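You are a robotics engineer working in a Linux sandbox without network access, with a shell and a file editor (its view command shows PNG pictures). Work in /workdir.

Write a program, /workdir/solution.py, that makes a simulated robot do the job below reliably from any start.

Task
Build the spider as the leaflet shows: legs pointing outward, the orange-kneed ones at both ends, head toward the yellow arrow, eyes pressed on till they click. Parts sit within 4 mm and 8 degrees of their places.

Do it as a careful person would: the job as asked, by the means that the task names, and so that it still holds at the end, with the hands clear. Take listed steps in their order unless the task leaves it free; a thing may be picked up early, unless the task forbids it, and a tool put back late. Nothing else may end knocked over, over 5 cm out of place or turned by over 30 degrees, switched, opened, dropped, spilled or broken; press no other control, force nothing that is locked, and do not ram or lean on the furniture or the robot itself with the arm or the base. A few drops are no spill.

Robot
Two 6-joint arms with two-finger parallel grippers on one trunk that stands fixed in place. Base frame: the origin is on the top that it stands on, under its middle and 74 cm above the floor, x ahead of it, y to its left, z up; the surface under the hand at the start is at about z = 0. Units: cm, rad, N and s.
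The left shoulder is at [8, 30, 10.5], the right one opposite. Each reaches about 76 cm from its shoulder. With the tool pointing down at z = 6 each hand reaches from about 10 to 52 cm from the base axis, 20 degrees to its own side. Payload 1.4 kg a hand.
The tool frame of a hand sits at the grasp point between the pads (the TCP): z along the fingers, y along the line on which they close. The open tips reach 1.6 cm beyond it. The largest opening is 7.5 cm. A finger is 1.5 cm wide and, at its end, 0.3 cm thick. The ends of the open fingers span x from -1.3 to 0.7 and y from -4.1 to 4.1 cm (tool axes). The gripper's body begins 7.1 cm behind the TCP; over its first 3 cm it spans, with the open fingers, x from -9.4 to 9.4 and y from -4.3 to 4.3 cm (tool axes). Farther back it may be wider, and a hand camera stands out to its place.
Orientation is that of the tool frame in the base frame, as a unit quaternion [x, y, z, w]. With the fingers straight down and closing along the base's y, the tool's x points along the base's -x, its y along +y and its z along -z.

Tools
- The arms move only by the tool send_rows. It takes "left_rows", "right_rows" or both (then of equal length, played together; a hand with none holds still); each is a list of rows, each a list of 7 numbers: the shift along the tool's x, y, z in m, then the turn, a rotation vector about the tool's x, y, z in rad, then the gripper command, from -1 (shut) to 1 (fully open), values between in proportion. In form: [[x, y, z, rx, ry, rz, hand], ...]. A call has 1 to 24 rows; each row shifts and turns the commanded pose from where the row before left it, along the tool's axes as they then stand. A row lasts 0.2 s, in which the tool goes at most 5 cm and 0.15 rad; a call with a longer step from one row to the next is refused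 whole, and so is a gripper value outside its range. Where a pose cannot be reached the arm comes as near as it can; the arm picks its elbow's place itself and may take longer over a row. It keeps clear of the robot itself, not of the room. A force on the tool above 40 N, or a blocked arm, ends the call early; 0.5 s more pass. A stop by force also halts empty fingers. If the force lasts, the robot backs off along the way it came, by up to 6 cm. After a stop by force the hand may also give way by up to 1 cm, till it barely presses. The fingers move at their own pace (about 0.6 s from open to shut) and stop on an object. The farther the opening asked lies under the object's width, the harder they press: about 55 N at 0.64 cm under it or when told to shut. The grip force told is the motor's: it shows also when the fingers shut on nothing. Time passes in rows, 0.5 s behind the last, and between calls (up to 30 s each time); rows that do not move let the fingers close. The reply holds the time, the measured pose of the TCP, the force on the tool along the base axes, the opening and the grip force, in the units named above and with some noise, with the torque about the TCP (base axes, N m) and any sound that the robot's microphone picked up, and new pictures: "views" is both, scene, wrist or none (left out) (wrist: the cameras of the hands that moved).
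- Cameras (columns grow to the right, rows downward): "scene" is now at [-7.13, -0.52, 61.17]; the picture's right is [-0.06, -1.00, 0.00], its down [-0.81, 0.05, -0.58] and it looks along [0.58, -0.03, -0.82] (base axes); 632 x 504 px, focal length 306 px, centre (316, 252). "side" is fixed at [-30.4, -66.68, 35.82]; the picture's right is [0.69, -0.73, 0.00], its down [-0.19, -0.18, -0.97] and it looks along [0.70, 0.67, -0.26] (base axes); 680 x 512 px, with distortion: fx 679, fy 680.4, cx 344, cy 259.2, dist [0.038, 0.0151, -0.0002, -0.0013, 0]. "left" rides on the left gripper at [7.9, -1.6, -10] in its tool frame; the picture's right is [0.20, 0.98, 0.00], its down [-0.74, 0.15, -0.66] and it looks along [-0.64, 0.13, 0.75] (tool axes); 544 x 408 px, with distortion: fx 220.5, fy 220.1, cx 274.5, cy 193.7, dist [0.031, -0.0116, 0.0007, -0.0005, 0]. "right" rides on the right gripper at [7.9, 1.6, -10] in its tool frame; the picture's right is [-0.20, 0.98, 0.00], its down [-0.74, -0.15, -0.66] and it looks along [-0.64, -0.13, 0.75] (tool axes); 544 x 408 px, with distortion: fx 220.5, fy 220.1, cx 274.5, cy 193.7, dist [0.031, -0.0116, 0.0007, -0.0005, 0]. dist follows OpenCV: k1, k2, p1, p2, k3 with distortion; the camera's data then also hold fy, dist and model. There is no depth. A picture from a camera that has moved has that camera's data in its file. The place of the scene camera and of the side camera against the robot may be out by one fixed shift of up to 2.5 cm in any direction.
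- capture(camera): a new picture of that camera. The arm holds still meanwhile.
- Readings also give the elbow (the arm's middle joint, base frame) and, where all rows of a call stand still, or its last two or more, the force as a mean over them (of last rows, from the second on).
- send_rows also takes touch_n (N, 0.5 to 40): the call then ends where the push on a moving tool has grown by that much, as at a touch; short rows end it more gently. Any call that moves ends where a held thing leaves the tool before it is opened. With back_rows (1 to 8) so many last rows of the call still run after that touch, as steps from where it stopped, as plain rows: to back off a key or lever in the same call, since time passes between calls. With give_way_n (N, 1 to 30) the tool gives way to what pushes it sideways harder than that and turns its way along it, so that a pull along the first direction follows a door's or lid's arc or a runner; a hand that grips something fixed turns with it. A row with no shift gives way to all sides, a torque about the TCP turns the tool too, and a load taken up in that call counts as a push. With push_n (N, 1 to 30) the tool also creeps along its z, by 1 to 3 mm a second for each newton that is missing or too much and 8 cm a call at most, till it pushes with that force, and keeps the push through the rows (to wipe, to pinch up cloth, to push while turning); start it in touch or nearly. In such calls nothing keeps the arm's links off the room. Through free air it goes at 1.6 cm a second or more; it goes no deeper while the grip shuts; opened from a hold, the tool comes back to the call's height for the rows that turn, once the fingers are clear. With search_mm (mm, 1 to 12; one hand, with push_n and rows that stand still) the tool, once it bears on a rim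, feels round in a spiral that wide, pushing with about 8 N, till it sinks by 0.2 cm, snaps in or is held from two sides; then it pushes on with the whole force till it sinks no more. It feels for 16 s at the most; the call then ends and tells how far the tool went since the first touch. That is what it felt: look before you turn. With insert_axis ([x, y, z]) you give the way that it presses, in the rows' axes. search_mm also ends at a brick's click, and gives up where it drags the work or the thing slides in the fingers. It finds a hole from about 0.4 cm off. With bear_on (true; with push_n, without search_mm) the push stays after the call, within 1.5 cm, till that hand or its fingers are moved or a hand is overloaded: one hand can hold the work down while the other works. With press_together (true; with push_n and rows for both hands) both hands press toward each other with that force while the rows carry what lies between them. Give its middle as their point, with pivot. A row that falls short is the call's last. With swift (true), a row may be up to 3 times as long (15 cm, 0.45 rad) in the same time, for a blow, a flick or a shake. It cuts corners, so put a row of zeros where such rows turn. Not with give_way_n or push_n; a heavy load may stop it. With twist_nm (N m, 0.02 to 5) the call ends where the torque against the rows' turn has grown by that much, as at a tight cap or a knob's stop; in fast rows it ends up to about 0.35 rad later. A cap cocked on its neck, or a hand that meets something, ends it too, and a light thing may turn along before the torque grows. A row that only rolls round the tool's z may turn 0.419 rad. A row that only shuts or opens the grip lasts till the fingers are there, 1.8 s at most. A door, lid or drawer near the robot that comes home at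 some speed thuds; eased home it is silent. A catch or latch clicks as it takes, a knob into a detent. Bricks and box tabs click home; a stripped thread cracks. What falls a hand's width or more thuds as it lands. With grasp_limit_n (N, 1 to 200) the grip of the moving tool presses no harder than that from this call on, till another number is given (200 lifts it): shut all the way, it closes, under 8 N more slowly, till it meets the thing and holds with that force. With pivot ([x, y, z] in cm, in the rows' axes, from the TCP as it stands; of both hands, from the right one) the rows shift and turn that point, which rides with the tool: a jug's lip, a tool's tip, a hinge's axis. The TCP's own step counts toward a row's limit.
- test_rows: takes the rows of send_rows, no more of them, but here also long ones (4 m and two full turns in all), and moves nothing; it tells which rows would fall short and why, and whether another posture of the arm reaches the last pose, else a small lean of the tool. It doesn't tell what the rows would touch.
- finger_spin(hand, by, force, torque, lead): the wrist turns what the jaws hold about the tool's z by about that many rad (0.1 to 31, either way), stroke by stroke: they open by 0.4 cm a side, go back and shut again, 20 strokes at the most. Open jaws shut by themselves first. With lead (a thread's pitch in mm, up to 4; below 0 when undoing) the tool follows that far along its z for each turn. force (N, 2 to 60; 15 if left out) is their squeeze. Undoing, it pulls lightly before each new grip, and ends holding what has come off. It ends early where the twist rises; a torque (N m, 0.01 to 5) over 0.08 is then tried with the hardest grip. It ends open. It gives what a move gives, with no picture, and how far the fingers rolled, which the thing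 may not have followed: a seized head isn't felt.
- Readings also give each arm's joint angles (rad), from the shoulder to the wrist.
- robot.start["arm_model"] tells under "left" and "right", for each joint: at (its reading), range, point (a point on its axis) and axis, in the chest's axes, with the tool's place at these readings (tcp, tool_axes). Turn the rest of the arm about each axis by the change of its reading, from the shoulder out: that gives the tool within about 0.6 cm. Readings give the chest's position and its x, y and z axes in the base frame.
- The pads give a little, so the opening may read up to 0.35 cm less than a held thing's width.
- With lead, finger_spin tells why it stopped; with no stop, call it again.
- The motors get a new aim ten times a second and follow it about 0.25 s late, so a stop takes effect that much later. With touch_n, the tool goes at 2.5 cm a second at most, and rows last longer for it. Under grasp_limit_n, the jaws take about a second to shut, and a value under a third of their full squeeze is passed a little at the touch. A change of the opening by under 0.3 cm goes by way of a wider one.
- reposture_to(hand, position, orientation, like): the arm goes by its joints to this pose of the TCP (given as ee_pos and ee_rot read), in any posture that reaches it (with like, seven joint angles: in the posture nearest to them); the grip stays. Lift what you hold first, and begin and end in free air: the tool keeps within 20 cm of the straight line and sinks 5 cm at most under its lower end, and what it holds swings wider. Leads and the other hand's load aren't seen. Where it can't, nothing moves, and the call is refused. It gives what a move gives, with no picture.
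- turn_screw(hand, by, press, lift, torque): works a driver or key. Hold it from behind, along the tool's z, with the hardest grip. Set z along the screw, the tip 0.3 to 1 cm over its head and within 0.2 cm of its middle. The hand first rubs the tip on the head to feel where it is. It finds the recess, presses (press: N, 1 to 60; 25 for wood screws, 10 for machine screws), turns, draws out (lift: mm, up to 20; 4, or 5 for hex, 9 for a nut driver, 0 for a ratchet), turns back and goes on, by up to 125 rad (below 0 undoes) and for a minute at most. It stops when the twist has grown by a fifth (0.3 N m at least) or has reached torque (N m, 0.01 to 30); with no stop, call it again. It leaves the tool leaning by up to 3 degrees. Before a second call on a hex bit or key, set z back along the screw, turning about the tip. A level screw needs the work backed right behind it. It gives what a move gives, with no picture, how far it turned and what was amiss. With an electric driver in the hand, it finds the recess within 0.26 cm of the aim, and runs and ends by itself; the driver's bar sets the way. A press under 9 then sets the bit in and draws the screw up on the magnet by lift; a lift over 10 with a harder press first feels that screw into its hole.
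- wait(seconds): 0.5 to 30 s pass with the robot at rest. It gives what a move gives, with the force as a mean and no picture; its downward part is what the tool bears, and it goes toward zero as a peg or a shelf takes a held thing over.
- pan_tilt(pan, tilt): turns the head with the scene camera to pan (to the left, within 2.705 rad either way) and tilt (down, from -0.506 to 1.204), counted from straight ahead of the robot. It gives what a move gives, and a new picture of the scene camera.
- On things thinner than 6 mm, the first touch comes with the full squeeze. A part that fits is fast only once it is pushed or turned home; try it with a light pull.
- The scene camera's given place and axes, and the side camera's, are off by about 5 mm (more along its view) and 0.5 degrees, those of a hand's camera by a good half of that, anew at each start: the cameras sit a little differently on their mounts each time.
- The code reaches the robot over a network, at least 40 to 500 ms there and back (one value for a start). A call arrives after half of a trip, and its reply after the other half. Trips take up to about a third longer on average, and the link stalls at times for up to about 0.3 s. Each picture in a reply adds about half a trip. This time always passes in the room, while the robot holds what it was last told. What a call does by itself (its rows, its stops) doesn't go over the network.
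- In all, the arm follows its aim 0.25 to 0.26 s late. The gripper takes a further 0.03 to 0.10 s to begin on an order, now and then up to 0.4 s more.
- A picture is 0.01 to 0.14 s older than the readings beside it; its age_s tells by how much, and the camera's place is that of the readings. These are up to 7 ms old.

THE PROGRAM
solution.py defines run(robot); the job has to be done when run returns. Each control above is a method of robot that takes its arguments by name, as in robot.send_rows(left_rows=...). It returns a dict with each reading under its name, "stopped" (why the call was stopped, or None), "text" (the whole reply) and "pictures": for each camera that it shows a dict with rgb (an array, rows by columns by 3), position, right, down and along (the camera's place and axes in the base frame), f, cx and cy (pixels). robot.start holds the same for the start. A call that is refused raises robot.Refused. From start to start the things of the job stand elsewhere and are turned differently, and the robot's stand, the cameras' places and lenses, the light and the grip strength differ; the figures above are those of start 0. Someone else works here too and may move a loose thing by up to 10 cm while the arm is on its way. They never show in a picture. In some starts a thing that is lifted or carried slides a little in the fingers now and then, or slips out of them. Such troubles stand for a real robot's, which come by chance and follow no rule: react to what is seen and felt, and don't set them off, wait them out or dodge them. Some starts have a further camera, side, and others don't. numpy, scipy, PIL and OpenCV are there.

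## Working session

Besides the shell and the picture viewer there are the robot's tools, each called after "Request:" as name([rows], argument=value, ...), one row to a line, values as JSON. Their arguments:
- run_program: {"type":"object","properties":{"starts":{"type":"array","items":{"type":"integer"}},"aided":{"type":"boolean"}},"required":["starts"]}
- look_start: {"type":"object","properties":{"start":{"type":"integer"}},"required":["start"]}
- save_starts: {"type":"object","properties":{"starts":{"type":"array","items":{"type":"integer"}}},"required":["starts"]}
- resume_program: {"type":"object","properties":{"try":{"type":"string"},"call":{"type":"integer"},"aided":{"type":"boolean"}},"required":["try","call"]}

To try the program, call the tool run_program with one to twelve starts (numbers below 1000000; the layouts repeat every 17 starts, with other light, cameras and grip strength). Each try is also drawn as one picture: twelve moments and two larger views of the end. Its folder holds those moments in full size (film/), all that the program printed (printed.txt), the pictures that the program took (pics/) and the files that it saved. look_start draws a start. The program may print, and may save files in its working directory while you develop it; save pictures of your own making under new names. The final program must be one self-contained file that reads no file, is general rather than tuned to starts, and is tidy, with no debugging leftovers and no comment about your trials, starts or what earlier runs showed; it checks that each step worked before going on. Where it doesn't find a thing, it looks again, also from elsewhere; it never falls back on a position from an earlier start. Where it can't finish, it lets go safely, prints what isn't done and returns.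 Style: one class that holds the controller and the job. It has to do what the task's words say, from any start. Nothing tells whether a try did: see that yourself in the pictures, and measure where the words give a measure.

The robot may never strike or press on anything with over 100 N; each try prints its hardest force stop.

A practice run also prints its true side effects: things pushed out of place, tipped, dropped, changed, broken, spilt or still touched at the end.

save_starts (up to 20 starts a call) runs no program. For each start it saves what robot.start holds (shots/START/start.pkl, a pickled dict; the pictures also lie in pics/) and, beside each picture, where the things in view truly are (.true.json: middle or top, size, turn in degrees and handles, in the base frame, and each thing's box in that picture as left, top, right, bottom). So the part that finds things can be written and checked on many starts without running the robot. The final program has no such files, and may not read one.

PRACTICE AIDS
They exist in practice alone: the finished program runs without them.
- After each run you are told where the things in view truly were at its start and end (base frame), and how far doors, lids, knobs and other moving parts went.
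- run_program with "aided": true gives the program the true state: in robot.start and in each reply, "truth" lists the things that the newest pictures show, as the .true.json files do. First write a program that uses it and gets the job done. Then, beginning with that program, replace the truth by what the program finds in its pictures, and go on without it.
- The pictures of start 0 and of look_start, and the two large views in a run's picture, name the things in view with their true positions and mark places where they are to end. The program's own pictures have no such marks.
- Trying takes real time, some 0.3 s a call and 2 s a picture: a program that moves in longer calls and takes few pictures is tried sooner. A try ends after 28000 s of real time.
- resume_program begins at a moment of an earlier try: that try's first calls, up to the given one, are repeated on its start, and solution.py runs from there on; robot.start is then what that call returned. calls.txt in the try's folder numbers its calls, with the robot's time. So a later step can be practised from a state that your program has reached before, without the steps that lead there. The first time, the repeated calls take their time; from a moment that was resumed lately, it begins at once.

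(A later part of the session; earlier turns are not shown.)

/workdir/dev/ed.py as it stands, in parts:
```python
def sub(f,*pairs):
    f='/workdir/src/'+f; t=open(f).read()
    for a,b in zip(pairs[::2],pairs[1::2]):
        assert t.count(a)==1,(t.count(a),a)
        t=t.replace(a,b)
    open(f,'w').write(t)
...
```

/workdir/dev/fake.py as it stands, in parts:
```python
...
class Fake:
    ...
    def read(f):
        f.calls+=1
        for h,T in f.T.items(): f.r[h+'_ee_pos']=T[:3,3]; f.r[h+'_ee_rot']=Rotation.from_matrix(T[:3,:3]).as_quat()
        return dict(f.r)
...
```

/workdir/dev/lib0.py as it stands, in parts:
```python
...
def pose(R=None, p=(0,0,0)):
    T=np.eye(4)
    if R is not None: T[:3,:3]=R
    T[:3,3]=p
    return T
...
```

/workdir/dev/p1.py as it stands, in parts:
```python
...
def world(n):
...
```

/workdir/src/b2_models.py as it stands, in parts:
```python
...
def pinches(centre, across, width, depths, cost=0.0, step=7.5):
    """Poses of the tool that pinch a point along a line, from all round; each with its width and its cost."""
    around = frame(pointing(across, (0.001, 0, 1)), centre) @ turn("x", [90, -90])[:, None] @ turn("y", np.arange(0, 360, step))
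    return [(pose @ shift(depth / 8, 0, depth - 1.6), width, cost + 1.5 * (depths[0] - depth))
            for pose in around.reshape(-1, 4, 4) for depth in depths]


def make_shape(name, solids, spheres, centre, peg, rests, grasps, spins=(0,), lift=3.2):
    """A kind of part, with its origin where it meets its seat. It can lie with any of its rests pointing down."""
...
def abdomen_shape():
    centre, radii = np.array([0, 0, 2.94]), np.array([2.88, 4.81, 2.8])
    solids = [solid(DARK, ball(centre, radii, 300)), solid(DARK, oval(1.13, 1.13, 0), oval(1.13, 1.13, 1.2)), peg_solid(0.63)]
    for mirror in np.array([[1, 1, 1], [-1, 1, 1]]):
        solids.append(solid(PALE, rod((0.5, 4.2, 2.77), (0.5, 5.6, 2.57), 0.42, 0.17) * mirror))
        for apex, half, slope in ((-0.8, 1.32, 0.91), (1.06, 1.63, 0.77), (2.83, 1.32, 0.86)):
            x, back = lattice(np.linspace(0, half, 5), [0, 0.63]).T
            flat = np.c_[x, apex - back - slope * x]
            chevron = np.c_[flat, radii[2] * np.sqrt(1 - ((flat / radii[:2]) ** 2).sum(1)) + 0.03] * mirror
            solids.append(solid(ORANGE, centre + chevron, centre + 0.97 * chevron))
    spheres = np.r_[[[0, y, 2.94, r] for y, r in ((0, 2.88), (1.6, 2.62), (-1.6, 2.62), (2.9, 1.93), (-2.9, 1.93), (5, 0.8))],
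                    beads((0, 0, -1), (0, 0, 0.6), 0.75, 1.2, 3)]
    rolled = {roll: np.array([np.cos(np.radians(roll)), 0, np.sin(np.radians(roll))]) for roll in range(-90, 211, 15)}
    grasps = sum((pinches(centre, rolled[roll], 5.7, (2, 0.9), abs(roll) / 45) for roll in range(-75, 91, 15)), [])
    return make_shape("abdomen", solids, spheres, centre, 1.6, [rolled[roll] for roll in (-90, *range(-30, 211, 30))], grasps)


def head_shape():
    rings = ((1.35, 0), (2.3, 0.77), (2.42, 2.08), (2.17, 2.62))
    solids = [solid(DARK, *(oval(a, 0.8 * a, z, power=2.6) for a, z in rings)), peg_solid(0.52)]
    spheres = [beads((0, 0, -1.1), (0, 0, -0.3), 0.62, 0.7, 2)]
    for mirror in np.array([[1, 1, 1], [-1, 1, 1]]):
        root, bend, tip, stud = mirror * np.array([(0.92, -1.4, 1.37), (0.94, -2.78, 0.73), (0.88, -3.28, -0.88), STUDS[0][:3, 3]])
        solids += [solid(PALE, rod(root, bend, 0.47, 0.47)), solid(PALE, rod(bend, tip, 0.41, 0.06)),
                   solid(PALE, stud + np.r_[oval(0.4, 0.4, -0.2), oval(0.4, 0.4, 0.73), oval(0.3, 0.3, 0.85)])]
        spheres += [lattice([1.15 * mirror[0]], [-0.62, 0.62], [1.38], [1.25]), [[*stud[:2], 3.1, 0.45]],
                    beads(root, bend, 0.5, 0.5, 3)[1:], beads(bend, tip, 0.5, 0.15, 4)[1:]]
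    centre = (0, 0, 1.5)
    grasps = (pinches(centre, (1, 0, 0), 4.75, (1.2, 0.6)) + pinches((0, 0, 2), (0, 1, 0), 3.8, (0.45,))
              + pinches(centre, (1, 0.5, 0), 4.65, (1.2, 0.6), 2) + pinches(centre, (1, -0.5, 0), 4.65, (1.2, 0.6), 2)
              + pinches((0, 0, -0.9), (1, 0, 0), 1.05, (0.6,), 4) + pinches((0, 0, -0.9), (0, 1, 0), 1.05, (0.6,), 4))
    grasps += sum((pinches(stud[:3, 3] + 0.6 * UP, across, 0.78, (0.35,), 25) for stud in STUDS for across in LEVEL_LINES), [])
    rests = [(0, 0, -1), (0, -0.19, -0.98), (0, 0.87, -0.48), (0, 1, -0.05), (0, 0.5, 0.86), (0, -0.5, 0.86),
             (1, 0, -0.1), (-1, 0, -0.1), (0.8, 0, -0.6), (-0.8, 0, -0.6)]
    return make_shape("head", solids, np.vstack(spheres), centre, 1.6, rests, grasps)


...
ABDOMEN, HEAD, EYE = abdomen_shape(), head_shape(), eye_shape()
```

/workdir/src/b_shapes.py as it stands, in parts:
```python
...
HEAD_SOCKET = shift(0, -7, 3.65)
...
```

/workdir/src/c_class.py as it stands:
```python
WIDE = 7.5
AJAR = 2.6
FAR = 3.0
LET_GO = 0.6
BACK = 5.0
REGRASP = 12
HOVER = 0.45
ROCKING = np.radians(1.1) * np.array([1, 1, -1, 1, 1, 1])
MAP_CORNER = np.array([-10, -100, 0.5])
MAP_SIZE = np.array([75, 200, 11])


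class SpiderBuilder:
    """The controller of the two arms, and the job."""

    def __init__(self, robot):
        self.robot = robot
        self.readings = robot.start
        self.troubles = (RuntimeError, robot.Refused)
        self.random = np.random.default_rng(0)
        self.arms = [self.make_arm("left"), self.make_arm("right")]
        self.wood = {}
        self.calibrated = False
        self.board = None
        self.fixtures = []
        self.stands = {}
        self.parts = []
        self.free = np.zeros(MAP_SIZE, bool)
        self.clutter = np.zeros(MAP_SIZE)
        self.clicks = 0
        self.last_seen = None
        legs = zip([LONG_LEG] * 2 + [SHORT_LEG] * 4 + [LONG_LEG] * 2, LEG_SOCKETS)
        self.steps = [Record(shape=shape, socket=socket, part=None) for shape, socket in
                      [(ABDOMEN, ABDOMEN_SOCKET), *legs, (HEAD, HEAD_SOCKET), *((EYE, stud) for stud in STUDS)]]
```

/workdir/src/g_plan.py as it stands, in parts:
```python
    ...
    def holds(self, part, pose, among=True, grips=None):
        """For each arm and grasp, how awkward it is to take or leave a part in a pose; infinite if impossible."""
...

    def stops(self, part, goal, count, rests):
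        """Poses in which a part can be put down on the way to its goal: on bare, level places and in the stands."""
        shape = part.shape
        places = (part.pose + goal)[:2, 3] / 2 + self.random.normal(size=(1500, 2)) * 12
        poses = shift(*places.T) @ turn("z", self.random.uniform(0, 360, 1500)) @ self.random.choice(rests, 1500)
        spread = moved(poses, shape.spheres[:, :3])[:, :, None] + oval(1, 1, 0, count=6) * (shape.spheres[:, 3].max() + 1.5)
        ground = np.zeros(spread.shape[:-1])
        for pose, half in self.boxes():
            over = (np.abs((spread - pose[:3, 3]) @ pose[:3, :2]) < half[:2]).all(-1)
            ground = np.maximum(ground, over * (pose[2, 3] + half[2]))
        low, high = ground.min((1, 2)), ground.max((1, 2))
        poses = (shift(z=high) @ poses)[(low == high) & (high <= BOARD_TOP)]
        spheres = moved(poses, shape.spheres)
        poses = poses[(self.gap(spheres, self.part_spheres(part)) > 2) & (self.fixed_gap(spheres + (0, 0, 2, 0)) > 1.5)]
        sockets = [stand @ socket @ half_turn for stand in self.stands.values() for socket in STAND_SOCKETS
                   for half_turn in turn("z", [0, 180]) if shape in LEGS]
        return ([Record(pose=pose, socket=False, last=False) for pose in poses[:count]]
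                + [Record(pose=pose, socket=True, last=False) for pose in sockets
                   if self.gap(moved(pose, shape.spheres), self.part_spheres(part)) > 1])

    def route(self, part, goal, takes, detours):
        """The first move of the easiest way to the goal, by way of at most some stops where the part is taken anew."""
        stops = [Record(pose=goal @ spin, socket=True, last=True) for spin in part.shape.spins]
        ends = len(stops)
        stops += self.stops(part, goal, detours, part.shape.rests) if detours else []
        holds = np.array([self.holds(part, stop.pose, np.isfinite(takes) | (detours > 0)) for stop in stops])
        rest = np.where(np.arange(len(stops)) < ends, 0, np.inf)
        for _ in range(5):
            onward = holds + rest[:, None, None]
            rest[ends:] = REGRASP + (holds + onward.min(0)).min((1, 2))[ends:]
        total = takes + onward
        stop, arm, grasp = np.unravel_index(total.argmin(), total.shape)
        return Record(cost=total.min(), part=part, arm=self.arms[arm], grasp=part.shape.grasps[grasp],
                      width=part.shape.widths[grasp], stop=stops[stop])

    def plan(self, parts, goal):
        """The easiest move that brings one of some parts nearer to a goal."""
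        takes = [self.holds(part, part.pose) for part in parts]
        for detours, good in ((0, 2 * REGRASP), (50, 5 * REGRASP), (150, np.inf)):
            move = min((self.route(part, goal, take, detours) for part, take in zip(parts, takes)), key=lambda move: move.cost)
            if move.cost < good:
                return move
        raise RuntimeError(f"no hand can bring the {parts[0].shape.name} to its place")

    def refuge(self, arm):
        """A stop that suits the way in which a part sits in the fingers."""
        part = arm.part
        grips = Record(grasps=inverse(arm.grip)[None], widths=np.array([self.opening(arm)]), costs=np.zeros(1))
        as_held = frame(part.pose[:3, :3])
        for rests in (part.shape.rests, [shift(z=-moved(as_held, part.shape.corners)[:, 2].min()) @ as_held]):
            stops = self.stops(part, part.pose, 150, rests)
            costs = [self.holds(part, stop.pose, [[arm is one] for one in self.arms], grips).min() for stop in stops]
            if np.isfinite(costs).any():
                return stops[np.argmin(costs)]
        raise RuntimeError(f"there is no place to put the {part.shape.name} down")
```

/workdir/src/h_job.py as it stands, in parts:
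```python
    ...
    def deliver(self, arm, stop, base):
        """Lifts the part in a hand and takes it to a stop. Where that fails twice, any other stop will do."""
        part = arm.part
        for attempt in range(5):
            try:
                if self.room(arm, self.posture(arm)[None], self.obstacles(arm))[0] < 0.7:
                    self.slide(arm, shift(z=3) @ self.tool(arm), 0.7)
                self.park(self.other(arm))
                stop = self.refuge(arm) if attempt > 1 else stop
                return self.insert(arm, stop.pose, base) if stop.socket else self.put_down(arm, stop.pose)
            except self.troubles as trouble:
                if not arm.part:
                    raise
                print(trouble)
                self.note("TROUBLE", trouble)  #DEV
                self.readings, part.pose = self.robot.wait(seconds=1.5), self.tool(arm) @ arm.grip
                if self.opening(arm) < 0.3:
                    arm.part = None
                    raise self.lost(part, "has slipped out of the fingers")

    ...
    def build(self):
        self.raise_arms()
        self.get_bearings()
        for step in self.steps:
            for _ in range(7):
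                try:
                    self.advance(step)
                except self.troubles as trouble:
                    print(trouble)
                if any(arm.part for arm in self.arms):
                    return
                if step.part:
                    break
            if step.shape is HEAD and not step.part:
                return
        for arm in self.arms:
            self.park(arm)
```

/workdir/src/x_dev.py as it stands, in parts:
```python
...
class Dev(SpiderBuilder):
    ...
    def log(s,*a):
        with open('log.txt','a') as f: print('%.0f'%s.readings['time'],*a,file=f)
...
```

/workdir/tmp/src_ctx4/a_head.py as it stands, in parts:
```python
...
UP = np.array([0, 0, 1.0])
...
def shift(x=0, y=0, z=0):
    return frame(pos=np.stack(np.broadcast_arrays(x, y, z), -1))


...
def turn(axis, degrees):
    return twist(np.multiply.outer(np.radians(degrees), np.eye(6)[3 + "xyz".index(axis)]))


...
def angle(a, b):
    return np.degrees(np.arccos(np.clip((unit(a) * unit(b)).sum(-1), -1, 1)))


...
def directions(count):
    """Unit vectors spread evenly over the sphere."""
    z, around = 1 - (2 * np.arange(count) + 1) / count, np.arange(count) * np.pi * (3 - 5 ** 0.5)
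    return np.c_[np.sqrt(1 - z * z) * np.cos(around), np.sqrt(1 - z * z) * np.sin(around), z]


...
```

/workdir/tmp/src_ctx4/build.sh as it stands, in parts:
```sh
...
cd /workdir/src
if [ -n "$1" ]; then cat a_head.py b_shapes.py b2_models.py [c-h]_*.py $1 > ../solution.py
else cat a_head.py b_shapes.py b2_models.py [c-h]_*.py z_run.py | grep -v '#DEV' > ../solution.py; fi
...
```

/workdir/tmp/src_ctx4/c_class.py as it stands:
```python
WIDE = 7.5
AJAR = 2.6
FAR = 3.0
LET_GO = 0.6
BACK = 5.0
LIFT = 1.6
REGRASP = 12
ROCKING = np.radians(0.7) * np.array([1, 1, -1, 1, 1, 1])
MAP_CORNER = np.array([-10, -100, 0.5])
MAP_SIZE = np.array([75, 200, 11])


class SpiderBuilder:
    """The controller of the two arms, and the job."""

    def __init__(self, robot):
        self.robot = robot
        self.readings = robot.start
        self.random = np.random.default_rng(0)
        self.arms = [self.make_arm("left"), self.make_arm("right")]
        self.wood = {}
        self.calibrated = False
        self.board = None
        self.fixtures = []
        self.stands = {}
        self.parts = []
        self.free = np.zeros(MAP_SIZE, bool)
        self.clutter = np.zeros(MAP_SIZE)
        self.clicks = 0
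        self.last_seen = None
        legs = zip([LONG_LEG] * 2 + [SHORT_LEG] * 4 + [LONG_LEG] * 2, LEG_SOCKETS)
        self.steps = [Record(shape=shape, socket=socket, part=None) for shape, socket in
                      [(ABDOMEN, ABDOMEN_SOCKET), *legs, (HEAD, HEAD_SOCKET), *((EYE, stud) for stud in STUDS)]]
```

```bash
cd /workdir/dev; cat > p9.py <<'EOF'
from p1 import *
n=int(sys.argv[1]); s=world(n); p=[p for p in s.parts if p.shape.name==sys.argv[2]][0]
k=[i for i,st in enumerate(s.steps) if st.shape is p.shape][0]; goal=s.board@(HEAD_SOCKET if p.shape is EYE else np.eye(4))@s.steps[k].socket
if k>8: s.parts=[Record(shape=st.shape,pose=s.board@st.socket) for st in s.steps[:k]]+[x for x in s.parts if x.shape is EYE or x is p]
S=s.stops(p,goal,150,p.shape.rests); print(len(S)); H=np.array([s.holds(p,x.pose) for x in S]); kind=np.array([np.argmax(p.shape.rests[:,2,:3]@x.pose[2,:3]) if not x.socket else 99 for x in S])
K=np.unique(kind); B=[H[kind==i].min(0) for i in K]+[s.holds(p,p.pose),s.holds(p,goal)]
for i,b in enumerate(B): print('%-22s'%(-p.shape.rests[K[i],2,:3] if i<len(K) and K[i]<99 else ''),'%4d'%np.isfinite(b).sum(),' '.join('%3.0f'%(b+c).min() for c in B))
EOF
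python p9.py 12 abdomen; python p9.py 14 head; python p9.py 0 "long leg"; python - <<'EOF'
from dv import *
for sh,com in ((HEAD,(0,-.12,1.3)),(ABDOMEN,(0,0,2.85))):
    h=ConvexHull(sh.corners); D=directions(20000); E=(D@(sh.corners-com).T).max(1)
    from scipy.spatial import cKDTree
    nb=cKDTree(D).query(D,14)[1]; to=nb[np.arange(len(D)),E[nb].argmin(1)]
    for _ in range(10): to=to[to]
    u,c=np.unique(to,return_counts=True); print(sh.name,'; '.join('%s t%.0f %.0f%%'%(D[i],angle(D[i],-UP),k/200) for i,k in zip(u,c) if k>150 and D[i,0]>-.05))
EOF
```

```text
55
[ 0. -0. -1.]           527   1  10 inf inf inf inf inf inf inf   7 inf   1
[ 0.87 -0.   -0.5 ]      43  10   6 inf inf inf inf inf inf inf inf inf  11
[ 1. -0. -0.]             0 inf inf inf inf inf inf inf inf inf inf inf inf
[ 0.87 -0.    0.5 ]      14 inf inf inf   7   7   9 inf inf inf inf inf inf
[ 0.5  -0.    0.87]     160 inf inf inf   7   2   5   6 inf inf inf  18 inf
[ 0. -0.  1.]           283 inf inf inf   9   5   1   5   8 inf inf   6 inf
[-0.5  -0.    0.87]     133 inf inf inf inf   6   5   2   6 inf inf   9 inf
[-0.87 -0.    0.5 ]       8 inf inf inf inf inf   8   6   6 inf inf inf inf
[-1. -0.  0.]             0 inf inf inf inf inf inf inf inf inf inf inf inf
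[-0.87 -0.   -0.5 ]     102   7 inf inf inf inf inf inf inf inf   6 inf   8
                         16 inf inf inf inf  18   6   9 inf inf inf   9 inf
                         79   1  11 inf inf inf inf inf inf inf   8 inf   1
150
[-0. -0. -1.]          1408   1   1   4   9 inf inf   6   5   2   2 inf  14
[-0.   -0.19 -0.98]    1451   1   1   5  58 inf inf   7  26   1   2 inf  14
[-0.    0.88 -0.48]     275   4   5   1   2 inf inf  61  70  53  61 inf inf
[-0.    1.   -0.05]     214   9  58   2   1   3 inf  67  60  55  55  26 inf
[-0.    0.5   0.86]     219 inf inf inf   3   2   2  28 inf inf inf  22 inf
[-0.   -0.5   0.86]     313 inf inf inf inf   2   1  27 inf inf inf inf inf
[ 1.  -0.  -0.1]         82   6   7  61  67  28  27   4 inf   2 inf inf inf
[-1.  -0.  -0.1]         71   5  26  70  60 inf inf inf   3 inf   2 inf inf
[ 0.8 -0.  -0.6]        410   2   1  53  55 inf inf   2 inf   1  65 inf  67
[-0.8 -0.  -0.6]        407   2   2  61  55 inf inf inf   2  65   1 inf  18
                          3 inf inf inf  26  22 inf inf inf inf inf  36 inf
                         52  14  14 inf inf inf inf inf inf  67  18 inf  27
27
[ 0.03  1.   -0.  ]     152  17 inf  23 inf  22
[ 0.03 -1.   -0.  ]      93 inf  17  32 inf inf
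                        264  23  32   1   1   4
                        125 inf inf   1   1   4
                        304  22 inf   4   4   1
head [ 0.   -0.02  1.  ] t179 2%; [ 0.01 -0.51  0.86] t149 20%; [0.01 0.51 0.86] t149 8%; [ 0.9  -0.05  0.43] t115 1%; [ 0.69 -0.59  0.42] t115 1%; [ 0.02  1.   -0.08] t86 14%; [ 0.99 -0.05 -0.09] t85 2%; [ 0.95  0.29 -0.09] t85 1%; [ 0.95 -0.29 -0.1 ] t84 4%; [-0.01  0.87 -0.49] t61 10%; [ 0.79  0.21 -0.58] t55 1%; [ 0.8   0.05 -0.59] t54 1%; [ 0.8  -0.01 -0.6 ] t53 8%; [ 0.   -0.23 -0.97] t14 3%; [ 0.01 -0.   -1.  ] t1 1%
abdomen [ 0.   -0.02  1.  ] t179 4%; [ 0.21 -0.    0.98] t168 3%; [ 0.34 -0.    0.94] t160 2%; [0.52 0.06 0.85] t148 1%; [0.61 0.07 0.79] t142 3%; [0.68 0.04 0.74] t137 2%; [ 0.73 -0.04  0.69] t133 1%; [0.84 0.01 0.54] t123 5%; [0.91 0.06 0.4 ] t114 1%; [ 0.96 -0.02  0.28] t106 1%; [0.98 0.01 0.19] t101 2%; [ 0.97  0.04 -0.22] t77 7%; [ 0.89  0.   -0.45] t63 18%; [ 0.02  0.63 -0.78] t39 3%
```

```bash
cd /workdir/dev; python - <<'EOF'
from ed import *
sub('b2_models.py','''    return make_shape("abdomen"''','''    grasps += sum((pinches(centre + (0, y, 0), rolled[roll], 5.4, (0.9,), 4) for roll in (75, 90, 105) for y in (-2.1, 2.1)), [])
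    return make_shape("abdomen"''',
'(0, -0.19, -0.98), (0, 0.87, -0.48), (0, 1, -0.05)','(0, -0.23, -0.97), (0, 0.87, -0.48), (0, 1, -0.08)')
t=open('/workdir/src/g_plan.py').read().replace('1500','4000'); open('/workdir/src/g_plan.py','w').write(t)
sub('h_job.py','for _ in range(7):','for _ in range(10):')
EOF
../src/build.sh x_dev.py; (python p1.py 12 3 & python p1.py 14 7; wait) 2>&1 | sed -E 's/ [ls][LR][0-9]\([0-9>]*\)//g'
```

```text
12 aR69(8>8).. aR66(30>30).. aR49(47>47).. aR34(47>60).. aR51(45>15).. hL17(22>22)w3.8 eL2(30>30) eL18(45>45) 47s
14 aR5(15>15) hL92(30>35)w4.8.. hL51(20>20)w4.8.. hR58(48>38)w4.8.. hR32(15>28)w4.7.. hR14(26>22)w3.8 eL11(22>22) eL10(30>30) 58s
7 aR4(21>21) hL31(45>20)w4.8.. hL11(25>60)w4.8 eL5(30>30) eL67(4>4).. eL54(26>47).. eR30(39>60) 49s
3 aR17(22>23).. aL2(30>30) hL66(28>28)w1.1.. hL35(17>14)w3.8.. hL19(31>22)w3.8 eL3(30>30) eL54(36>36).. eL32(32>67) 61s
```

```bash
cd /workdir/dev; python - <<'EOF'
from ed import *
sub('g_plan.py','def stops(self, part, goal, count, rests):','def stops(self, part, count, rests):',
'''        """Poses in which a part can be put down on the way to its goal: on bare, level places and in the stands."""
        shape = part.shape
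        places = (part.pose + goal)[:2, 3] / 2 + self.random.normal(size=(4000, 2)) * 12
        poses = shift(*places.T) @ turn("z", self.random.uniform(0, 360, 4000)) @ self.random.choice(rests, 4000)
''','''        """Poses in which a part can be put down on the way to its goal: on bare, level places and in the stands.
        They stay the same from move to move till something goes wrong, so that a way once begun is kept."""
        shape, random = part.shape, np.random.default_rng(self.setbacks)
        places = (28, self.board[1, 3]) + random.normal(size=(4000, 2)) * (8, 20)
        poses = shift(*places.T) @ turn("z", random.uniform(0, 360, 4000)) @ random.choice(rests, 4000)
''',
'self.stops(part, goal, detours,','self.stops(part, detours,','self.stops(part, part.pose, 150,','self.stops(part, 150,',
'(50, 5 * REGRASP), (150, np.inf)','(60, 3.5 * REGRASP), (250, np.inf)')
sub('c_class.py','self.clicks = 0','self.clicks = self.setbacks = 0')
sub('h_job.py','''                    print(trouble)
                if any''','''                    print(trouble)
                    self.setbacks += 1
                if any''')
EOF
sed -i 's/s.stops(p,goal,/s.stops(p,/' p9.py; ../src/build.sh x_dev.py; (/usr/bin/time -f %MkB python p1.py 12 & python p1.py 9; wait) 2>&1 | sed -E 's/ [ls][LR][0-9]\([0-9>]*\)//g'; cat > lg.sh <<'EOF'
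#!/bin/bash
# lg.sh runglob : troubles and non-leg moves
for f in /workdir/runs/$1/log.txt; do echo "== $(echo $f | cut -d/ -f4) moves $(grep -c MOVE $f) hover $(grep -c hover $f) sunk $(grep -c sunk $f) $(tail -1 $f)"; grep -E "MOVE (abd|head|eye)|MOVE.*False|TROUBLE|TEXT|CAPTURE|Error" $f | tr -s ' ' | sed 's/\[ /[/g; s/\(\.[0-9]\)[0-9]/\1/g; s/MOVE //; s/cost //' | cut -c1-${2:-130}; done
EOF
chmod +x lg.sh
```

```text
bash: line 167: /usr/bin/time: No such file or directory
9 aL4(15>15) sL18(26>26) lL23(56>56) lL24(46>46).. hL43(23>23)w4.8.. hR28(22>42)w4.8.. hL14(25>60)w4.8 eL5(45>45) eL18(30>30) 70s
```

Request:
run_program(starts=[34,39,41,43,45,46,49])

```text
start 34: the program ran to its end; ended at 1285 s after 530 calls; force stops 0; side effects: none; picture: runs/022_start34/film.png
truly, at the start (base frame, cm): web board middle [34.7, 1.5, 2.6], turned -93.0 degrees; long spider leg middle [37.9, -27.8, 6.1], turned 5.0 degrees; long spider leg middle [37.6, -23.7, 6.1], turned 5.0 degrees; short spider leg middle [37.0, -32.1, 5.5], turned 5.0 degrees; short spider leg middle [35.9, -19.6, 5.5], turned 5.0 degrees; short spider leg middle [44.5, 21.9, 5.5], turned 0.0 degrees; short spider leg middle [44.4, 30.3, 5.5], turned 0.0 degrees; long spider leg middle [45.8, 26.1, 6.1], turned 0.0 degrees; long spider leg middle [45.7, 34.5, 6.1], turned 0.0 degrees; spider abdomen middle [23.8, -36.6, 3.6], turned -96.0 degrees; spider head middle [30.1, 33.9, 3.8], turned 47.0 degrees; spider eye middle [25.9, 21.4, 2.2], turned -53.0 degrees; spider eye middle [35.8, 20.2, 2.2], turned 4.0 degrees; parts stand middle [39.2, 28.2, 2.4], turned -90.0 degrees; parts stand middle [31.2, -26.3, 2.4], turned -85.0 degrees; yellow plug middle [34.9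, -46.0, 0.7], turned 176.0 degrees
truly, at the end (base frame, cm): web board middle [34.7, 1.5, 2.6], turned -93.0 degrees; long spider leg middle [26.8, 7.6, 6.5], turned 140.0 degrees; long spider leg middle [43.0, 6.9, 6.5], turned 37.0 degrees; short spider leg middle [32.5, 8.7, 5.9], turned 105.0 degrees; short spider leg middle [37.5, 8.5, 5.9], turned 71.0 degrees; short spider leg middle [36.9, -5.7, 5.9], turned -75.0 degrees; short spider leg middle [31.9, -5.5, 5.9], turned -109.0 degrees; long spider leg middle [26.2, -3.8, 6.5], turned -144.0 degrees; long spider leg middle [42.6, -4.6, 6.5], turned -41.0 degrees; spider abdomen middle [44.9, 1.0, 5.4], turned -93.0 degrees; spider head middle [27.1, 1.9, 4.5], turned -93.0 degrees; spider eye middle [27.7, 0.7, 7.3], turned -70.0 degrees; spider eye middle [27.9, 3.0, 7.3], turned -126.0 degrees; parts stand middle [31.2, -26.3, 2.4], turned -85.0 degrees; parts stand middle [39.2, 28.2, 2.4], turned -90.0 degrees; yellow plug middle [34.9, -46.0, 0.7], turned 176.0 degrees

start 39: the program ran to its end; ended at 1409 s after 596 calls; force stops 0; side effects: none; picture: runs/022_start39/film.png
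truly, at the start (base frame, cm): web board middle [37.5, -1.9, 2.6], turned -92.0 degrees; long spider leg middle [40.5, -32.4, 6.1], turned 6.0 degrees; long spider leg middle [40.1, -28.2, 6.1], turned 6.0 degrees; short spider leg middle [39.6, -36.7, 5.5], turned 6.0 degrees; short spider leg middle [38.3, -24.1, 5.5], turned 6.0 degrees; short spider leg middle [43.7, 20.3, 5.5], turned -3.0 degrees; short spider leg middle [44.1, 28.7, 5.5], turned -3.0 degrees; long spider leg middle [45.3, 24.4, 6.1], turned -3.0 degrees; long spider leg middle [45.7, 32.8, 6.1], turned -3.0 degrees; spider abdomen middle [26.6, -37.6, 4.8], turned -67.0 degrees; spider head middle [32.9, 29.3, 3.8], turned -13.0 degrees; spider eye middle [24.0, 20.1, 2.2], turned -13.0 degrees; spider eye middle [29.7, 20.0, 2.2], turned -43.0 degrees; parts stand middle [38.8, 26.8, 2.4], turned -93.0 degrees; parts stand middle [33.8, -30.9, 2.4], turned -84.0 degrees; yellow plug middle [34.9, -46.0, 0.7], turned 176.0 degrees
truly, at the end (base frame, cm): web board middle [37.5, -1.9, 2.6], turned -92.0 degrees; long spider leg middle [29.5, 4.0, 6.5], turned 141.0 degrees; long spider leg middle [45.8, 3.8, 6.5], turned 38.0 degrees; short spider leg middle [35.2, 5.3, 5.9], turned 105.0 degrees; short spider leg middle [40.2, 5.2, 5.9], turned 72.0 degrees; short spider leg middle [39.9, -9.0, 5.9], turned -75.0 degrees; short spider leg middle [34.9, -8.9, 5.9], turned -108.0 degrees; long spider leg middle [29.2, -7.4, 6.5], turned -143.0 degrees; long spider leg middle [45.6, -7.8, 6.5], turned -39.0 degrees; spider abdomen middle [47.7, -2.1, 5.4], turned -90.0 degrees; spider head middle [29.9, -1.7, 4.5], turned -92.0 degrees; spider eye middle [30.7, -0.5, 7.3], turned -41.0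 degrees; spider eye middle [30.6, -2.8, 7.3], turned -74.0 degrees; parts stand middle [33.8, -30.9, 2.4], turned -84.0 degrees; parts stand middle [38.8, 26.8, 2.4], turned -93.0 degrees; yellow plug middle [34.9, -46.0, 0.7], turned 176.0 degrees

start 41: the program ran to its end; ended at 1474 s after 646 calls; force stops 0; side effects: none; picture: runs/022_start41/film.png
truly, at the start (base frame, cm): web board middle [38.2, -1.2, 2.6], turned -89.0 degrees; long spider leg middle [46.0, -30.8, 6.1], turned 8.0 degrees; long spider leg middle [45.4, -26.6, 6.1], turned 8.0 degrees; short spider leg middle [45.2, -35.1, 5.5], turned 8.0 degrees; short spider leg middle [43.5, -22.6, 5.5], turned 8.0 degrees; short spider leg middle [42.5, 21.9, 5.5], turned 0.0 degrees; short spider leg middle [42.5, 30.3, 5.5], turned 0.0 degrees; long spider leg middle [43.8, 26.1, 6.1], turned 0.0 degrees; long spider leg middle [43.8, 34.5, 6.1], turned 0.0 degrees; spider abdomen middle [26.0, -35.7, 4.8], turned -94.0 degrees; spider head middle [26.2, 43.1, 2.1], turned -96.0 degrees; spider eye middle [28.3, 17.1, 1.0], turned -54.0 degrees; spider eye middle [41.8, 17.5, 1.0], turned -169.0 degrees; parts stand middle [37.3, 28.2, 2.4], turned -90.0 degrees; parts stand middle [39.2, -29.6, 2.4], turned -82.0 degrees; yellow plug middle [34.9, -46.0, 0.7], turned 176.0 degrees
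truly, at the end (base frame, cm): web board middle [38.2, -1.2, 2.6], turned -89.0 degrees; long spider leg middle [46.1, 4.9, 6.5], turned 42.0 degrees; long spider leg middle [29.8, 4.3, 6.5], turned 144.0 degrees; short spider leg middle [40.6, 6.0, 5.9], turned 74.0 degrees; short spider leg middle [35.5, 5.9, 5.9], turned 108.0 degrees; short spider leg middle [35.8, -8.3, 5.9], turned -105.0 degrees; short spider leg middle [41.0, -8.2, 5.9], turned -71.0 degrees; long spider leg middle [46.4, -6.8, 6.5], turned -37.0 degrees; long spider leg middle [30.2, -7.1, 6.5], turned -140.0 degrees; spider abdomen middle [48.4, -0.9, 5.4], turned -88.0 degrees; spider head middle [30.5, -1.4, 4.5], turned -89.0 degrees; spider eye middle [37.2, -5.2, 2.4], turned 71.0 degrees; spider eye middle [31.3, -2.5, 7.3], turned 91.0 degrees; parts stand middle [37.3, 28.2, 2.4], turned -90.0 degrees; parts stand middle [39.2, -29.5, 2.4], turned -82.0 degrees; yellow plug middle [34.9, -46.0, 0.7], turned 176.0 degrees
truly, parts that move: brown prop box lid flap turns from 90 (shut) to 0 (open) degrees: 0 at the start, 0 to 0 on the way, 0 at the end
the eye hasn't stayed where it was put
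no hand can bring the eye to its place
no hand can bring the eye to its place
no hand can bring the eye to its place
no hand can bring the eye to its place
no hand can bring the eye to its place
no hand can bring the eye to its place
no hand can bring the eye to its place
no hand can bring the eye to its place
no hand can bring the eye to its place
no hand can bring the eye to its place

start 43: the program ran to its end; ended at 1805 s after 717 calls; force stops 0; side effects: none; picture: runs/022_start43/film.png
truly, at the start (base frame, cm): web board middle [39.3, 39.4, 2.6], turned -90.0 degrees; long spider leg middle [35.8, 8.9, 6.1], turned 11.0 degrees; long spider leg middle [35.0, 13.0, 6.1], turned 11.0 degrees; short spider leg middle [35.3, 4.5, 5.5], turned 11.0 degrees; short spider leg middle [32.8, 16.9, 5.5], turned 11.0 degrees; short spider leg middle [40.5, 61.9, 5.5], turned -4.0 degrees; short spider leg middle [41.0, 70.3, 5.5], turned -4.0 degrees; long spider leg middle [42.1, 66.0, 6.1], turned -4.0 degrees; long spider leg middle [42.6, 74.4, 6.1], turned -4.0 degrees; spider abdomen middle [14.0, -3.3, 3.6], turned -66.0 degrees; spider head middle [9.0, 70.0, 2.1], turned 112.0 degrees; spider eye middle [19.5, 59.7, 1.0], turned -35.0 degrees; spider eye middle [31.3, 59.2, 1.0], turned 52.0 degrees; blue plug middle [39.1, -26.2, 0.7], turned 180.0 degrees; red plug middle [30.7, -23.2, 0.7], turned 180.0 degrees; black plug middle [22.3, -25.2, 0.7], turned 180.0 degrees
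truly, at the end (base frame, cm): web board middle [39.4, 39.4, 2.6], turned -90.0 degrees; long spider leg middle [47.7, 45.0, 6.5], turned 36.0 degrees; long spider leg middle [47.5, 33.7, 6.5], turned -38.0 degrees; short spider leg middle [42.2, 46.4, 5.9], turned 70.0 degrees; short spider leg middle [36.8, 32.3, 5.9], turned -107.0 degrees; short spider leg middle [41.9, 32.3, 5.9], turned -72.0 degrees; short spider leg middle [36.9, 46.6, 5.9], turned 106.0 degrees; long spider leg middle [31.1, 33.9, 6.5], turned -143.0 degrees; long spider leg middle [31.2, 45.2, 6.5], turned 142.0 degrees; spider abdomen middle [49.5, 39.4, 5.4], turned -90.0 degrees; spider head middle [31.7, 39.5, 4.5], turned -91.0 degrees; spider eye middle [32.5, 38.3, 7.3], turned -89.0 degrees; spider eye middle [32.5, 40.6, 7.3], turned 93.0 degrees; red plug middle [30.7, -23.2, 0.7], turned 180.0 degrees; blue plug middle [39.1, -26.2, 0.7], turned 180.0 degrees; black plug middle [22.3, -25.2, 0.7], turned 180.0 degrees

start 45: the program ran to its end; ended at 2094 s after 764 calls; force stops 0; side effects: none; picture: runs/022_start45/film.png
truly, at the start (base frame, cm): web board middle [32.0, 2.0, 2.6], turned 87.0 degrees; long spider leg middle [38.3, -29.0, 6.1], turned 22.0 degrees; long spider leg middle [36.7, -25.1, 6.1], turned 22.0 degrees; short spider leg middle [38.6, -33.4, 5.5], turned 22.0 degrees; short spider leg middle [33.9, -21.7, 5.5], turned 22.0 degrees; short spider leg middle [43.8, 22.2, 5.5], turned 0.0 degrees; short spider leg middle [43.8, 30.6, 5.5], turned 0.0 degrees; long spider leg middle [45.1, 26.4, 6.1], turned 0.0 degrees; long spider leg middle [45.1, 34.8, 6.1], turned 0.0 degrees; spider abdomen middle [26.9, -43.3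, 3.6], turned -4.0 degrees; spider head middle [32.7, 32.3, 3.8], turned 167.0 degrees; spider eye middle [23.8, 25.7, 2.2], turned -111.0 degrees; spider eye middle [31.7, 22.0, 2.2], turned -94.0 degrees; parts stand middle [38.5, 28.5, 2.4], turned -90.0 degrees; parts stand middle [31.4, -29.5, 2.4], turned -68.0 degrees; yellow plug middle [34.2, -47.8, 0.7], turned -162.0 degrees
truly, at the end (base frame, cm): web board middle [32.0, 2.0, 2.6], turned 87.0 degrees; long spider leg middle [40.4, 7.4, 6.5], turned 36.0 degrees; long spider leg middle [24.1, 8.2, 6.5], turned 139.0 degrees; short spider leg middle [34.8, 9.0, 5.9], turned 71.0 degrees; short spider leg middle [29.8, 9.2, 5.9], turned 103.0 degrees; short spider leg middle [29.1, -5.0, 5.9], turned -110.0 degrees; short spider leg middle [34.2, -5.2, 5.9], turned -76.0 degrees; long spider leg middle [23.5, -3.3, 6.5], turned -145.0 degrees; long spider leg middle [39.9, -4.1, 6.5], turned -41.0 degrees; spider abdomen middle [21.8, 2.6, 5.4], turned 87.0 degrees; spider head middle [39.6, 1.7, 4.5], turned 90.0 degrees; spider eye middle [23.8, 25.7, 2.2], turned -111.0 degrees; spider eye middle [31.7, 22.0, 2.2], turned -94.0 degrees; parts stand middle [31.4, -29.5, 2.4], turned -68.0 degrees; parts stand middle [38.5, 28.5, 2.4], turned -90.0 degrees; leaflet middle [66.7, 0.7, 13.3], turned -90.0 degrees
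the head hasn't stayed where it was put
the head is no longer where it was
the head is no longer where it was
the head is no longer where it was
the head is no longer where it was
the head is no longer where it was
the head is no longer where it was
the head is no longer where it was
the head is no longer where it was
the head is no longer where it was

start 46: the program ran to its end; ended at 1030 s after 468 calls; force stops 0; side effects: none; picture: runs/022_start46/film.png
truly, at the start (base frame, cm): web board middle [36.7, 1.9, 2.6], turned -87.0 degrees; long spider leg middle [44.8, -31.7, 6.1], turned -3.0 degrees; long spider leg middle [45.0, -27.5, 6.1], turned -3.0 degrees; short spider leg middle [43.2, -35.8, 5.5], turned -3.0 degrees; short spider leg middle [43.9, -23.3, 5.5], turned -3.0 degrees; short spider leg middle [43.4, 21.6, 5.5], turned -1.0 degrees; short spider leg middle [43.5, 30.0, 5.5], turned -1.0 degrees; long spider leg middle [44.8, 25.8, 6.1], turned -1.0 degrees; long spider leg middle [44.9, 34.2, 6.1], turned -1.0 degrees; spider abdomen middle [17.7, -31.6, 3.6], turned 142.0 degrees; spider head middle [21.9, 28.7, 3.8], turned -79.0 degrees; spider eye middle [29.0, 21.1, 2.2], turned 163.0 degrees; spider eye middle [34.9, 26.5, 2.2], turned -7.0 degrees; parts stand middle [38.2, 28.0, 2.4], turned -91.0 degrees; parts stand middle [38.3, -29.2, 2.4], turned -93.0 degrees; yellow plug middle [34.9, -46.0, 0.7], turned 176.0 degrees
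truly, at the end (base frame, cm): web board middle [36.7, 1.9, 2.6], turned -87.0 degrees; long spider leg middle [44.5, 8.0, 6.5], turned 41.0 degrees; long spider leg middle [28.3, 7.3, 6.5], turned 144.0 degrees; short spider leg middle [38.9, 9.1, 5.9], turned 75.0 degrees; short spider leg middle [33.8, 8.9, 5.9], turned 110.0 degrees; short spider leg middle [34.5, -5.3, 5.9], turned -103.0 degrees; short spider leg middle [39.6, -5.0, 5.9], turned -70.0 degrees; long spider leg middle [45.0, -3.5, 6.5], turned -36.0 degrees; long spider leg middle [28.8, -4.2, 6.5], turned -139.0 degrees; spider abdomen middle [17.7, -31.6, 3.6], turned 142.0 degrees; spider head middle [29.0, 1.6, 4.5], turned -87.0 degrees; spider eye middle [29.8, 0.5, 7.3], turned 64.0 degrees; spider eye middle [29.7, 2.8, 7.3], turned -39.0 degrees; parts stand middle [38.3, -29.2, 2.4], turned -93.0 degrees; parts stand middle [38.2, 28.0, 2.4], turned -91.0 degrees; yellow plug middle [34.9, -46.0, 0.7], turned 176.0 degrees
no hand can bring the abdomen to its place
no hand can bring the abdomen to its place
no hand can bring the abdomen to its place
no hand can bring the abdomen to its place
no hand can bring the abdomen to its place
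no hand can bring the abdomen to its place
no hand can bring the abdomen to its place
no hand can bring the abdomen to its place
no hand can bring the abdomen to its place
no hand can bring the abdomen to its place

start 49: the program ran to its end; ended at 1276 s after 576 calls; force stops 0; side effects: none; picture: runs/022_start49/film.png
truly, at the start (base frame, cm): web board middle [39.4, -1.4, 2.6], turned -91.0 degrees; long spider leg middle [43.0, -32.3, 6.1], turned -1.0 degrees; long spider leg middle [43.1, -28.1, 6.1], turned -1.0 degrees; short spider leg middle [41.5, -36.5, 5.5], turned -1.0 degrees; short spider leg middle [41.8, -23.9, 5.5], turned -1.0 degrees; short spider leg middle [42.9, 22.1, 5.5], turned 0.0 degrees; short spider leg middle [42.9, 30.5, 5.5], turned 0.0 degrees; long spider leg middle [44.2, 26.3, 6.1], turned 0.0 degrees; long spider leg middle [44.2, 34.7, 6.1], turned 0.0 degrees; spider abdomen middle [29.7, -33.8, 4.8], turned 7.0 degrees; spider head middle [30.9, 32.4, 3.8], turned 48.0 degrees; spider eye middle [23.7, 17.8, 1.0], turned 8.0 degrees; spider eye middle [27.7, 18.3, 0.8], turned -167.0 degrees; parts stand middle [37.7, 28.3, 2.4], turned -90.0 degrees; parts stand middle [36.5, -30.0, 2.4], turned -91.0 degrees; yellow plug middle [34.9, -46.0, 0.7], turned 176.0 degrees
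truly, at the end (base frame, cm): web board middle [39.4, -1.4, 2.6], turned -91.0 degrees; long spider leg middle [47.5, 4.4, 6.5], turned 39.0 degrees; long spider leg middle [31.2, 4.4, 6.5], turned 141.0 degrees; short spider leg middle [42.0, 5.6, 5.9], turned 72.0 degrees; short spider leg middle [36.9, 5.7, 5.9], turned 106.0 degrees; short spider leg middle [41.8, -8.5, 5.9], turned -73.0 degrees; short spider leg middle [36.7, -8.4, 5.9], turned -107.0 degrees; long spider leg middle [31.1, -7.0, 6.5], turned -143.0 degrees; long spider leg middle [47.4, -7.2, 6.5], turned -39.0 degrees; spider abdomen middle [49.5, -1.5, 5.4], turned -91.0 degrees; spider head middle [31.8, -1.3, 4.5], turned -91.0 degrees; spider eye middle [32.5, -2.4, 7.3], turned -110.0 degrees; spider eye middle [32.5, -0.1, 7.3], turned -157.0 degrees; parts stand middle [36.5, -30.0, 2.4], turned -91.0 degrees; parts stand middle [37.7, 28.3, 2.4], turned -90.0 degrees; yellow plug middle [34.9, -46.0, 0.7], turned 176.0 degrees
```

```bash
cd /workdir/dev; ./lg.sh '022*'
```

```text
== 022_start34 moves 12 hover 37 sunk 29 1285 cpu 65.204952094
286 abdomen right 4.7 w5.7 [23.3 -36.7 2.0] tilt 0 > [44.5 1.1 3.4] tool 17>17 True
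1009 head left 12.9 w3.8 [29.2 34.6 3.1 ] tilt 0 > [27.6 1.8 3.6] tool 22>22 True
1134 eye left 2.7 w1.6 [25.6 21.6 1.2] tilt 0 > [27.6 0.7 6.3] tool 30>30 True
1186 TEXT heard: snap
1210 eye left 11.1 w1.6 [35.7 20.4 1.1] tilt 0 > [27.7 3.0 6.3] tool 15>15 True
1262 TEXT heard: snap
== 022_start39 moves 12 hover 26 sunk 25 1409 cpu 78.063757325
409 abdomen right 1.5 w5.7 [27.4 -37.4 3. ] tilt 0 > [47.8 -1.1 3.4] tool 30>30 True
1180 head left 11.1 w3.8 [32.5 30.8 3.0] tilt 0 > [30.9 -1.1 3.6] tool 22>22 True
1274 eye left 2.3 w1.6 [29.4 20.6 1.1] tilt 0 > [30.9 -2.2 6.3] tool 30>31 True
1328 TEXT heard: snap
1346 eye left 7.4 w1.6 [23.7 20.5 1.1] tilt 0 > [30.9 0.0 6.3] tool 15>15 True
1392 TEXT heard: snap
== 022_start41 moves 14 hover 40 sunk 40 1474 cpu 478.734981236
220 abdomen right 3.1 w5.7 [25.8 -36.0 2.9 ] tilt 0 > [48.6 -1.3 3.4] tool 21>21 True
869 head left 53.9 w4.8 [26.4 43.2 3.4] tilt 150 > [16.0 1.6 3.1] tool 15>45 False
972 head right 37.8 w1.1 [15.5 1.7 3.1] tilt 151 > [32.6 -28.3 2.9] tool 46>20 False
1056 head right 10.9 w4.8 [33.0 -28.1 2.8] tilt 83 > [31.7 -1.6 3.6] tool 23>60 True
1203 eye left 2.0 w1.6 [28.7 17.1 0.5] tilt 17 > [31.7 -2.7 6.3 ] tool 17>30 True
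1351 TROUBLE the eye hasn't stayed where it was put
1398 eye left 4.3 w1.6 [42.4 17.3 -0.0] tilt 0 > [31.7 -2.7 6.3] tool 30>30 True
1456 TEXT heard: snap
1474 TROUBLE no hand can bring the eye to its place
1474 TROUBLE no hand can bring the eye to its place
1474 TROUBLE no hand can bring the eye to its place
1474 TROUBLE no hand can bring the eye to its place
1474 TROUBLE no hand can bring the eye to its place
1474 TROUBLE no hand can bring the eye to its place
1474 TROUBLE no hand can bring the eye to its place
1474 TROUBLE no hand can bring the eye to its place
1474 TROUBLE no hand can bring the eye to its place
1474 TROUBLE no hand can bring the eye to its place
== 022_start43 moves 19 hover 38 sunk 32 1805 cpu 206.963473525
245 abdomen left 4.2 w5.7 [12.9 -3.1 1.6] tilt 0 > [48.1 40.3 3.4] tool 15>15 True
684 short leg left 18.1 w1.2 [34.3 71.6 4.8] tilt 0 > [28.5 8.0 4.8 ] tool 45>45 False
832 long leg left 21.2 w1.2 [34.0 67.4 4.8] tilt 0 > [29.3 3.9 4.8 ] tool 26>26 False
984 long leg left 23.7 w1.2 [34.5 75.9 4.8] tilt 0 > [26.7 16.2 4.8 ] tool 46>46 False
1156 head left 80.3 w4.8 [7.5 70.6 3.5] tilt 150 > [15.2 51.3 3.1] tool 1>0 False
1236 head left 61.0 w4.8 [15.1 51.4 3.1] tilt 150 > [12.6 50.2 3.1] tool 38>23 False
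1347 head left 45.0 w4.8 [12.9 50.3 3.3] tilt 152 > [15.8 53.2 1.7] tool 24>42 False
1441 head left 27.9 w4.8 [16.0 53.6 1.6] tilt 83 > [11.7 51.7 1.2] tool 2>21 False
1526 head left 14.0 w4.8 [11.7 51.7 1.3] tilt 62 > [31.2 40.2 3.6] tool 3>60 True
1654 eye left 5.0 w1.6 [18.0 60.1 0.1] tilt 0 > [31.2 39.1 6.2] tool 45>46 True
1711 TEXT heard: snap
1732 eye left 21.7 w1.6 [29.8 60.1 -0.0] tilt 0 > [31.1 41.3 6.3 ] tool 37>37 True
1783 TEXT heard: snap
== 022_start45 moves 19 hover 22 sunk 21 2094 cpu 353.80227646
256 abdomen right 1.4 w5.7 [27.6 -44.4 2.0] tilt 0 > [23.3 2.3 3.4] tool 17>17 True
904 head left 14.9 w3.8 [34.1 31.5 3.0] tilt 0 > [40.1 1.2 3.6] tool 23>23 True
962 TROUBLE the head hasn't stayed where it was put
1046 head left 44.3 w3.8 [40.1 1.1 3.6] tilt 0 > [21.2 -17.8 1.6 ] tool 22>22 False
1086 TROUBLE the head is no longer where it was
1168 head left 23.9 w3.8 [40.1 1.2 3.7 ] tilt 0 > [40.1 1.2 3.6] tool 23>23 True
1178 TROUBLE the head is no longer where it was
1264 head left 24.3 w3.8 [40.1 1.2 3.6] tilt 0 > [40.1 1.2 3.6] tool 23>23 True
1280 TROUBLE the head is no longer where it was
1432 head left 40.6 w3.8 [40.1 1.2 3.7] tilt 0 > [28.9 44.4 1.6 ] tool 22>22 False
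1451 TROUBLE the head is no longer where it was
1516 head left 23.9 w3.8 [40.0 1.1 3.7] tilt 0 > [40.1 1.2 3.6] tool 23>23 True
1526 TROUBLE the head is no longer where it was
1609 head left 44.8 w3.8 [40.1 1.1 3.6] tilt 0 > [36.0 54.7 1.6 ] tool 22>22 False
1649 TROUBLE the head is no longer where it was
1874 head left 24.2 w3.8 [40.1 1.2 3.6] tilt 0 > [40.1 1.2 3.6] tool 23>23 True
1891 TROUBLE the head is no longer where it was
1969 head left 23.8 w3.8 [40.1 1.2 3.6] tilt 0 > [40.1 1.2 3.6] tool 23>23 True
1978 TROUBLE the head is no longer where it was
2078 head left 24.5 w3.8 [40.1 1.2 3.7] tilt 0 > [40.1 1.2 3.6] tool 23>23 True
2094 TROUBLE the head is no longer where it was
== 022_start46 moves 11 hover 28 sunk 23 1030 cpu 252.87514968
259 TROUBLE no hand can bring the abdomen to its place
259 TROUBLE no hand can bring the abdomen to its place
259 TROUBLE no hand can bring the abdomen to its place
259 TROUBLE no hand can bring the abdomen to its place
259 TROUBLE no hand can bring the abdomen to its place
259 TROUBLE no hand can bring the abdomen to its place
259 TROUBLE no hand can bring the abdomen to its place
259 TROUBLE no hand can bring the abdomen to its place
259 TROUBLE no hand can bring the abdomen to its place
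259 TROUBLE no hand can bring the abdomen to its place
816 head left 20.5 w3.8 [21.6 28.7 3.0] tilt 0 > [28.6 1.3 3.6] tool 22>22 True
912 eye left 2.5 w1.6 [28.0 21.0 1.1] tilt 0 > [28.7 0.1 6.3 ] tool 30>30 True
948 TEXT heard: snap
965 eye left 18.3 w1.6 [34.0 26.3 1.1] tilt 0 > [28.6 2.4 6.3 ] tool 45>45 True
1009 TEXT heard: snap
== 022_start49 moves 13 hover 30 sunk 32 1276 cpu 87.157839137
294 abdomen right 15.4 w5.7 [28.6 -34.4 2.9] tilt 0 > [16.6 3.7 1.6 ] tool 15>15 False
373 abdomen left 1.6 w5.7 [16.5 3.7 1.7] tilt 0 > [48.0 -1.5 3.4] tool 30>30 True
991 head left 12.9 w3.8 [28.9 33.1 3.0] tilt 0 > [31.1 -1.3 3.6] tool 22>22 True
1085 eye left 3.4 w1.6 [22.2 17.9 0.0] tilt 0 > [31.2 -2.4 6.3] tool 30>30 True
1136 TEXT heard: snap
1151 eye right 33.3 w1.6 [26.2 19.4 0.9] tilt 99 > [31.2 -0.1 6.3] tool 41>59 True
1254 TEXT heard: snap
```

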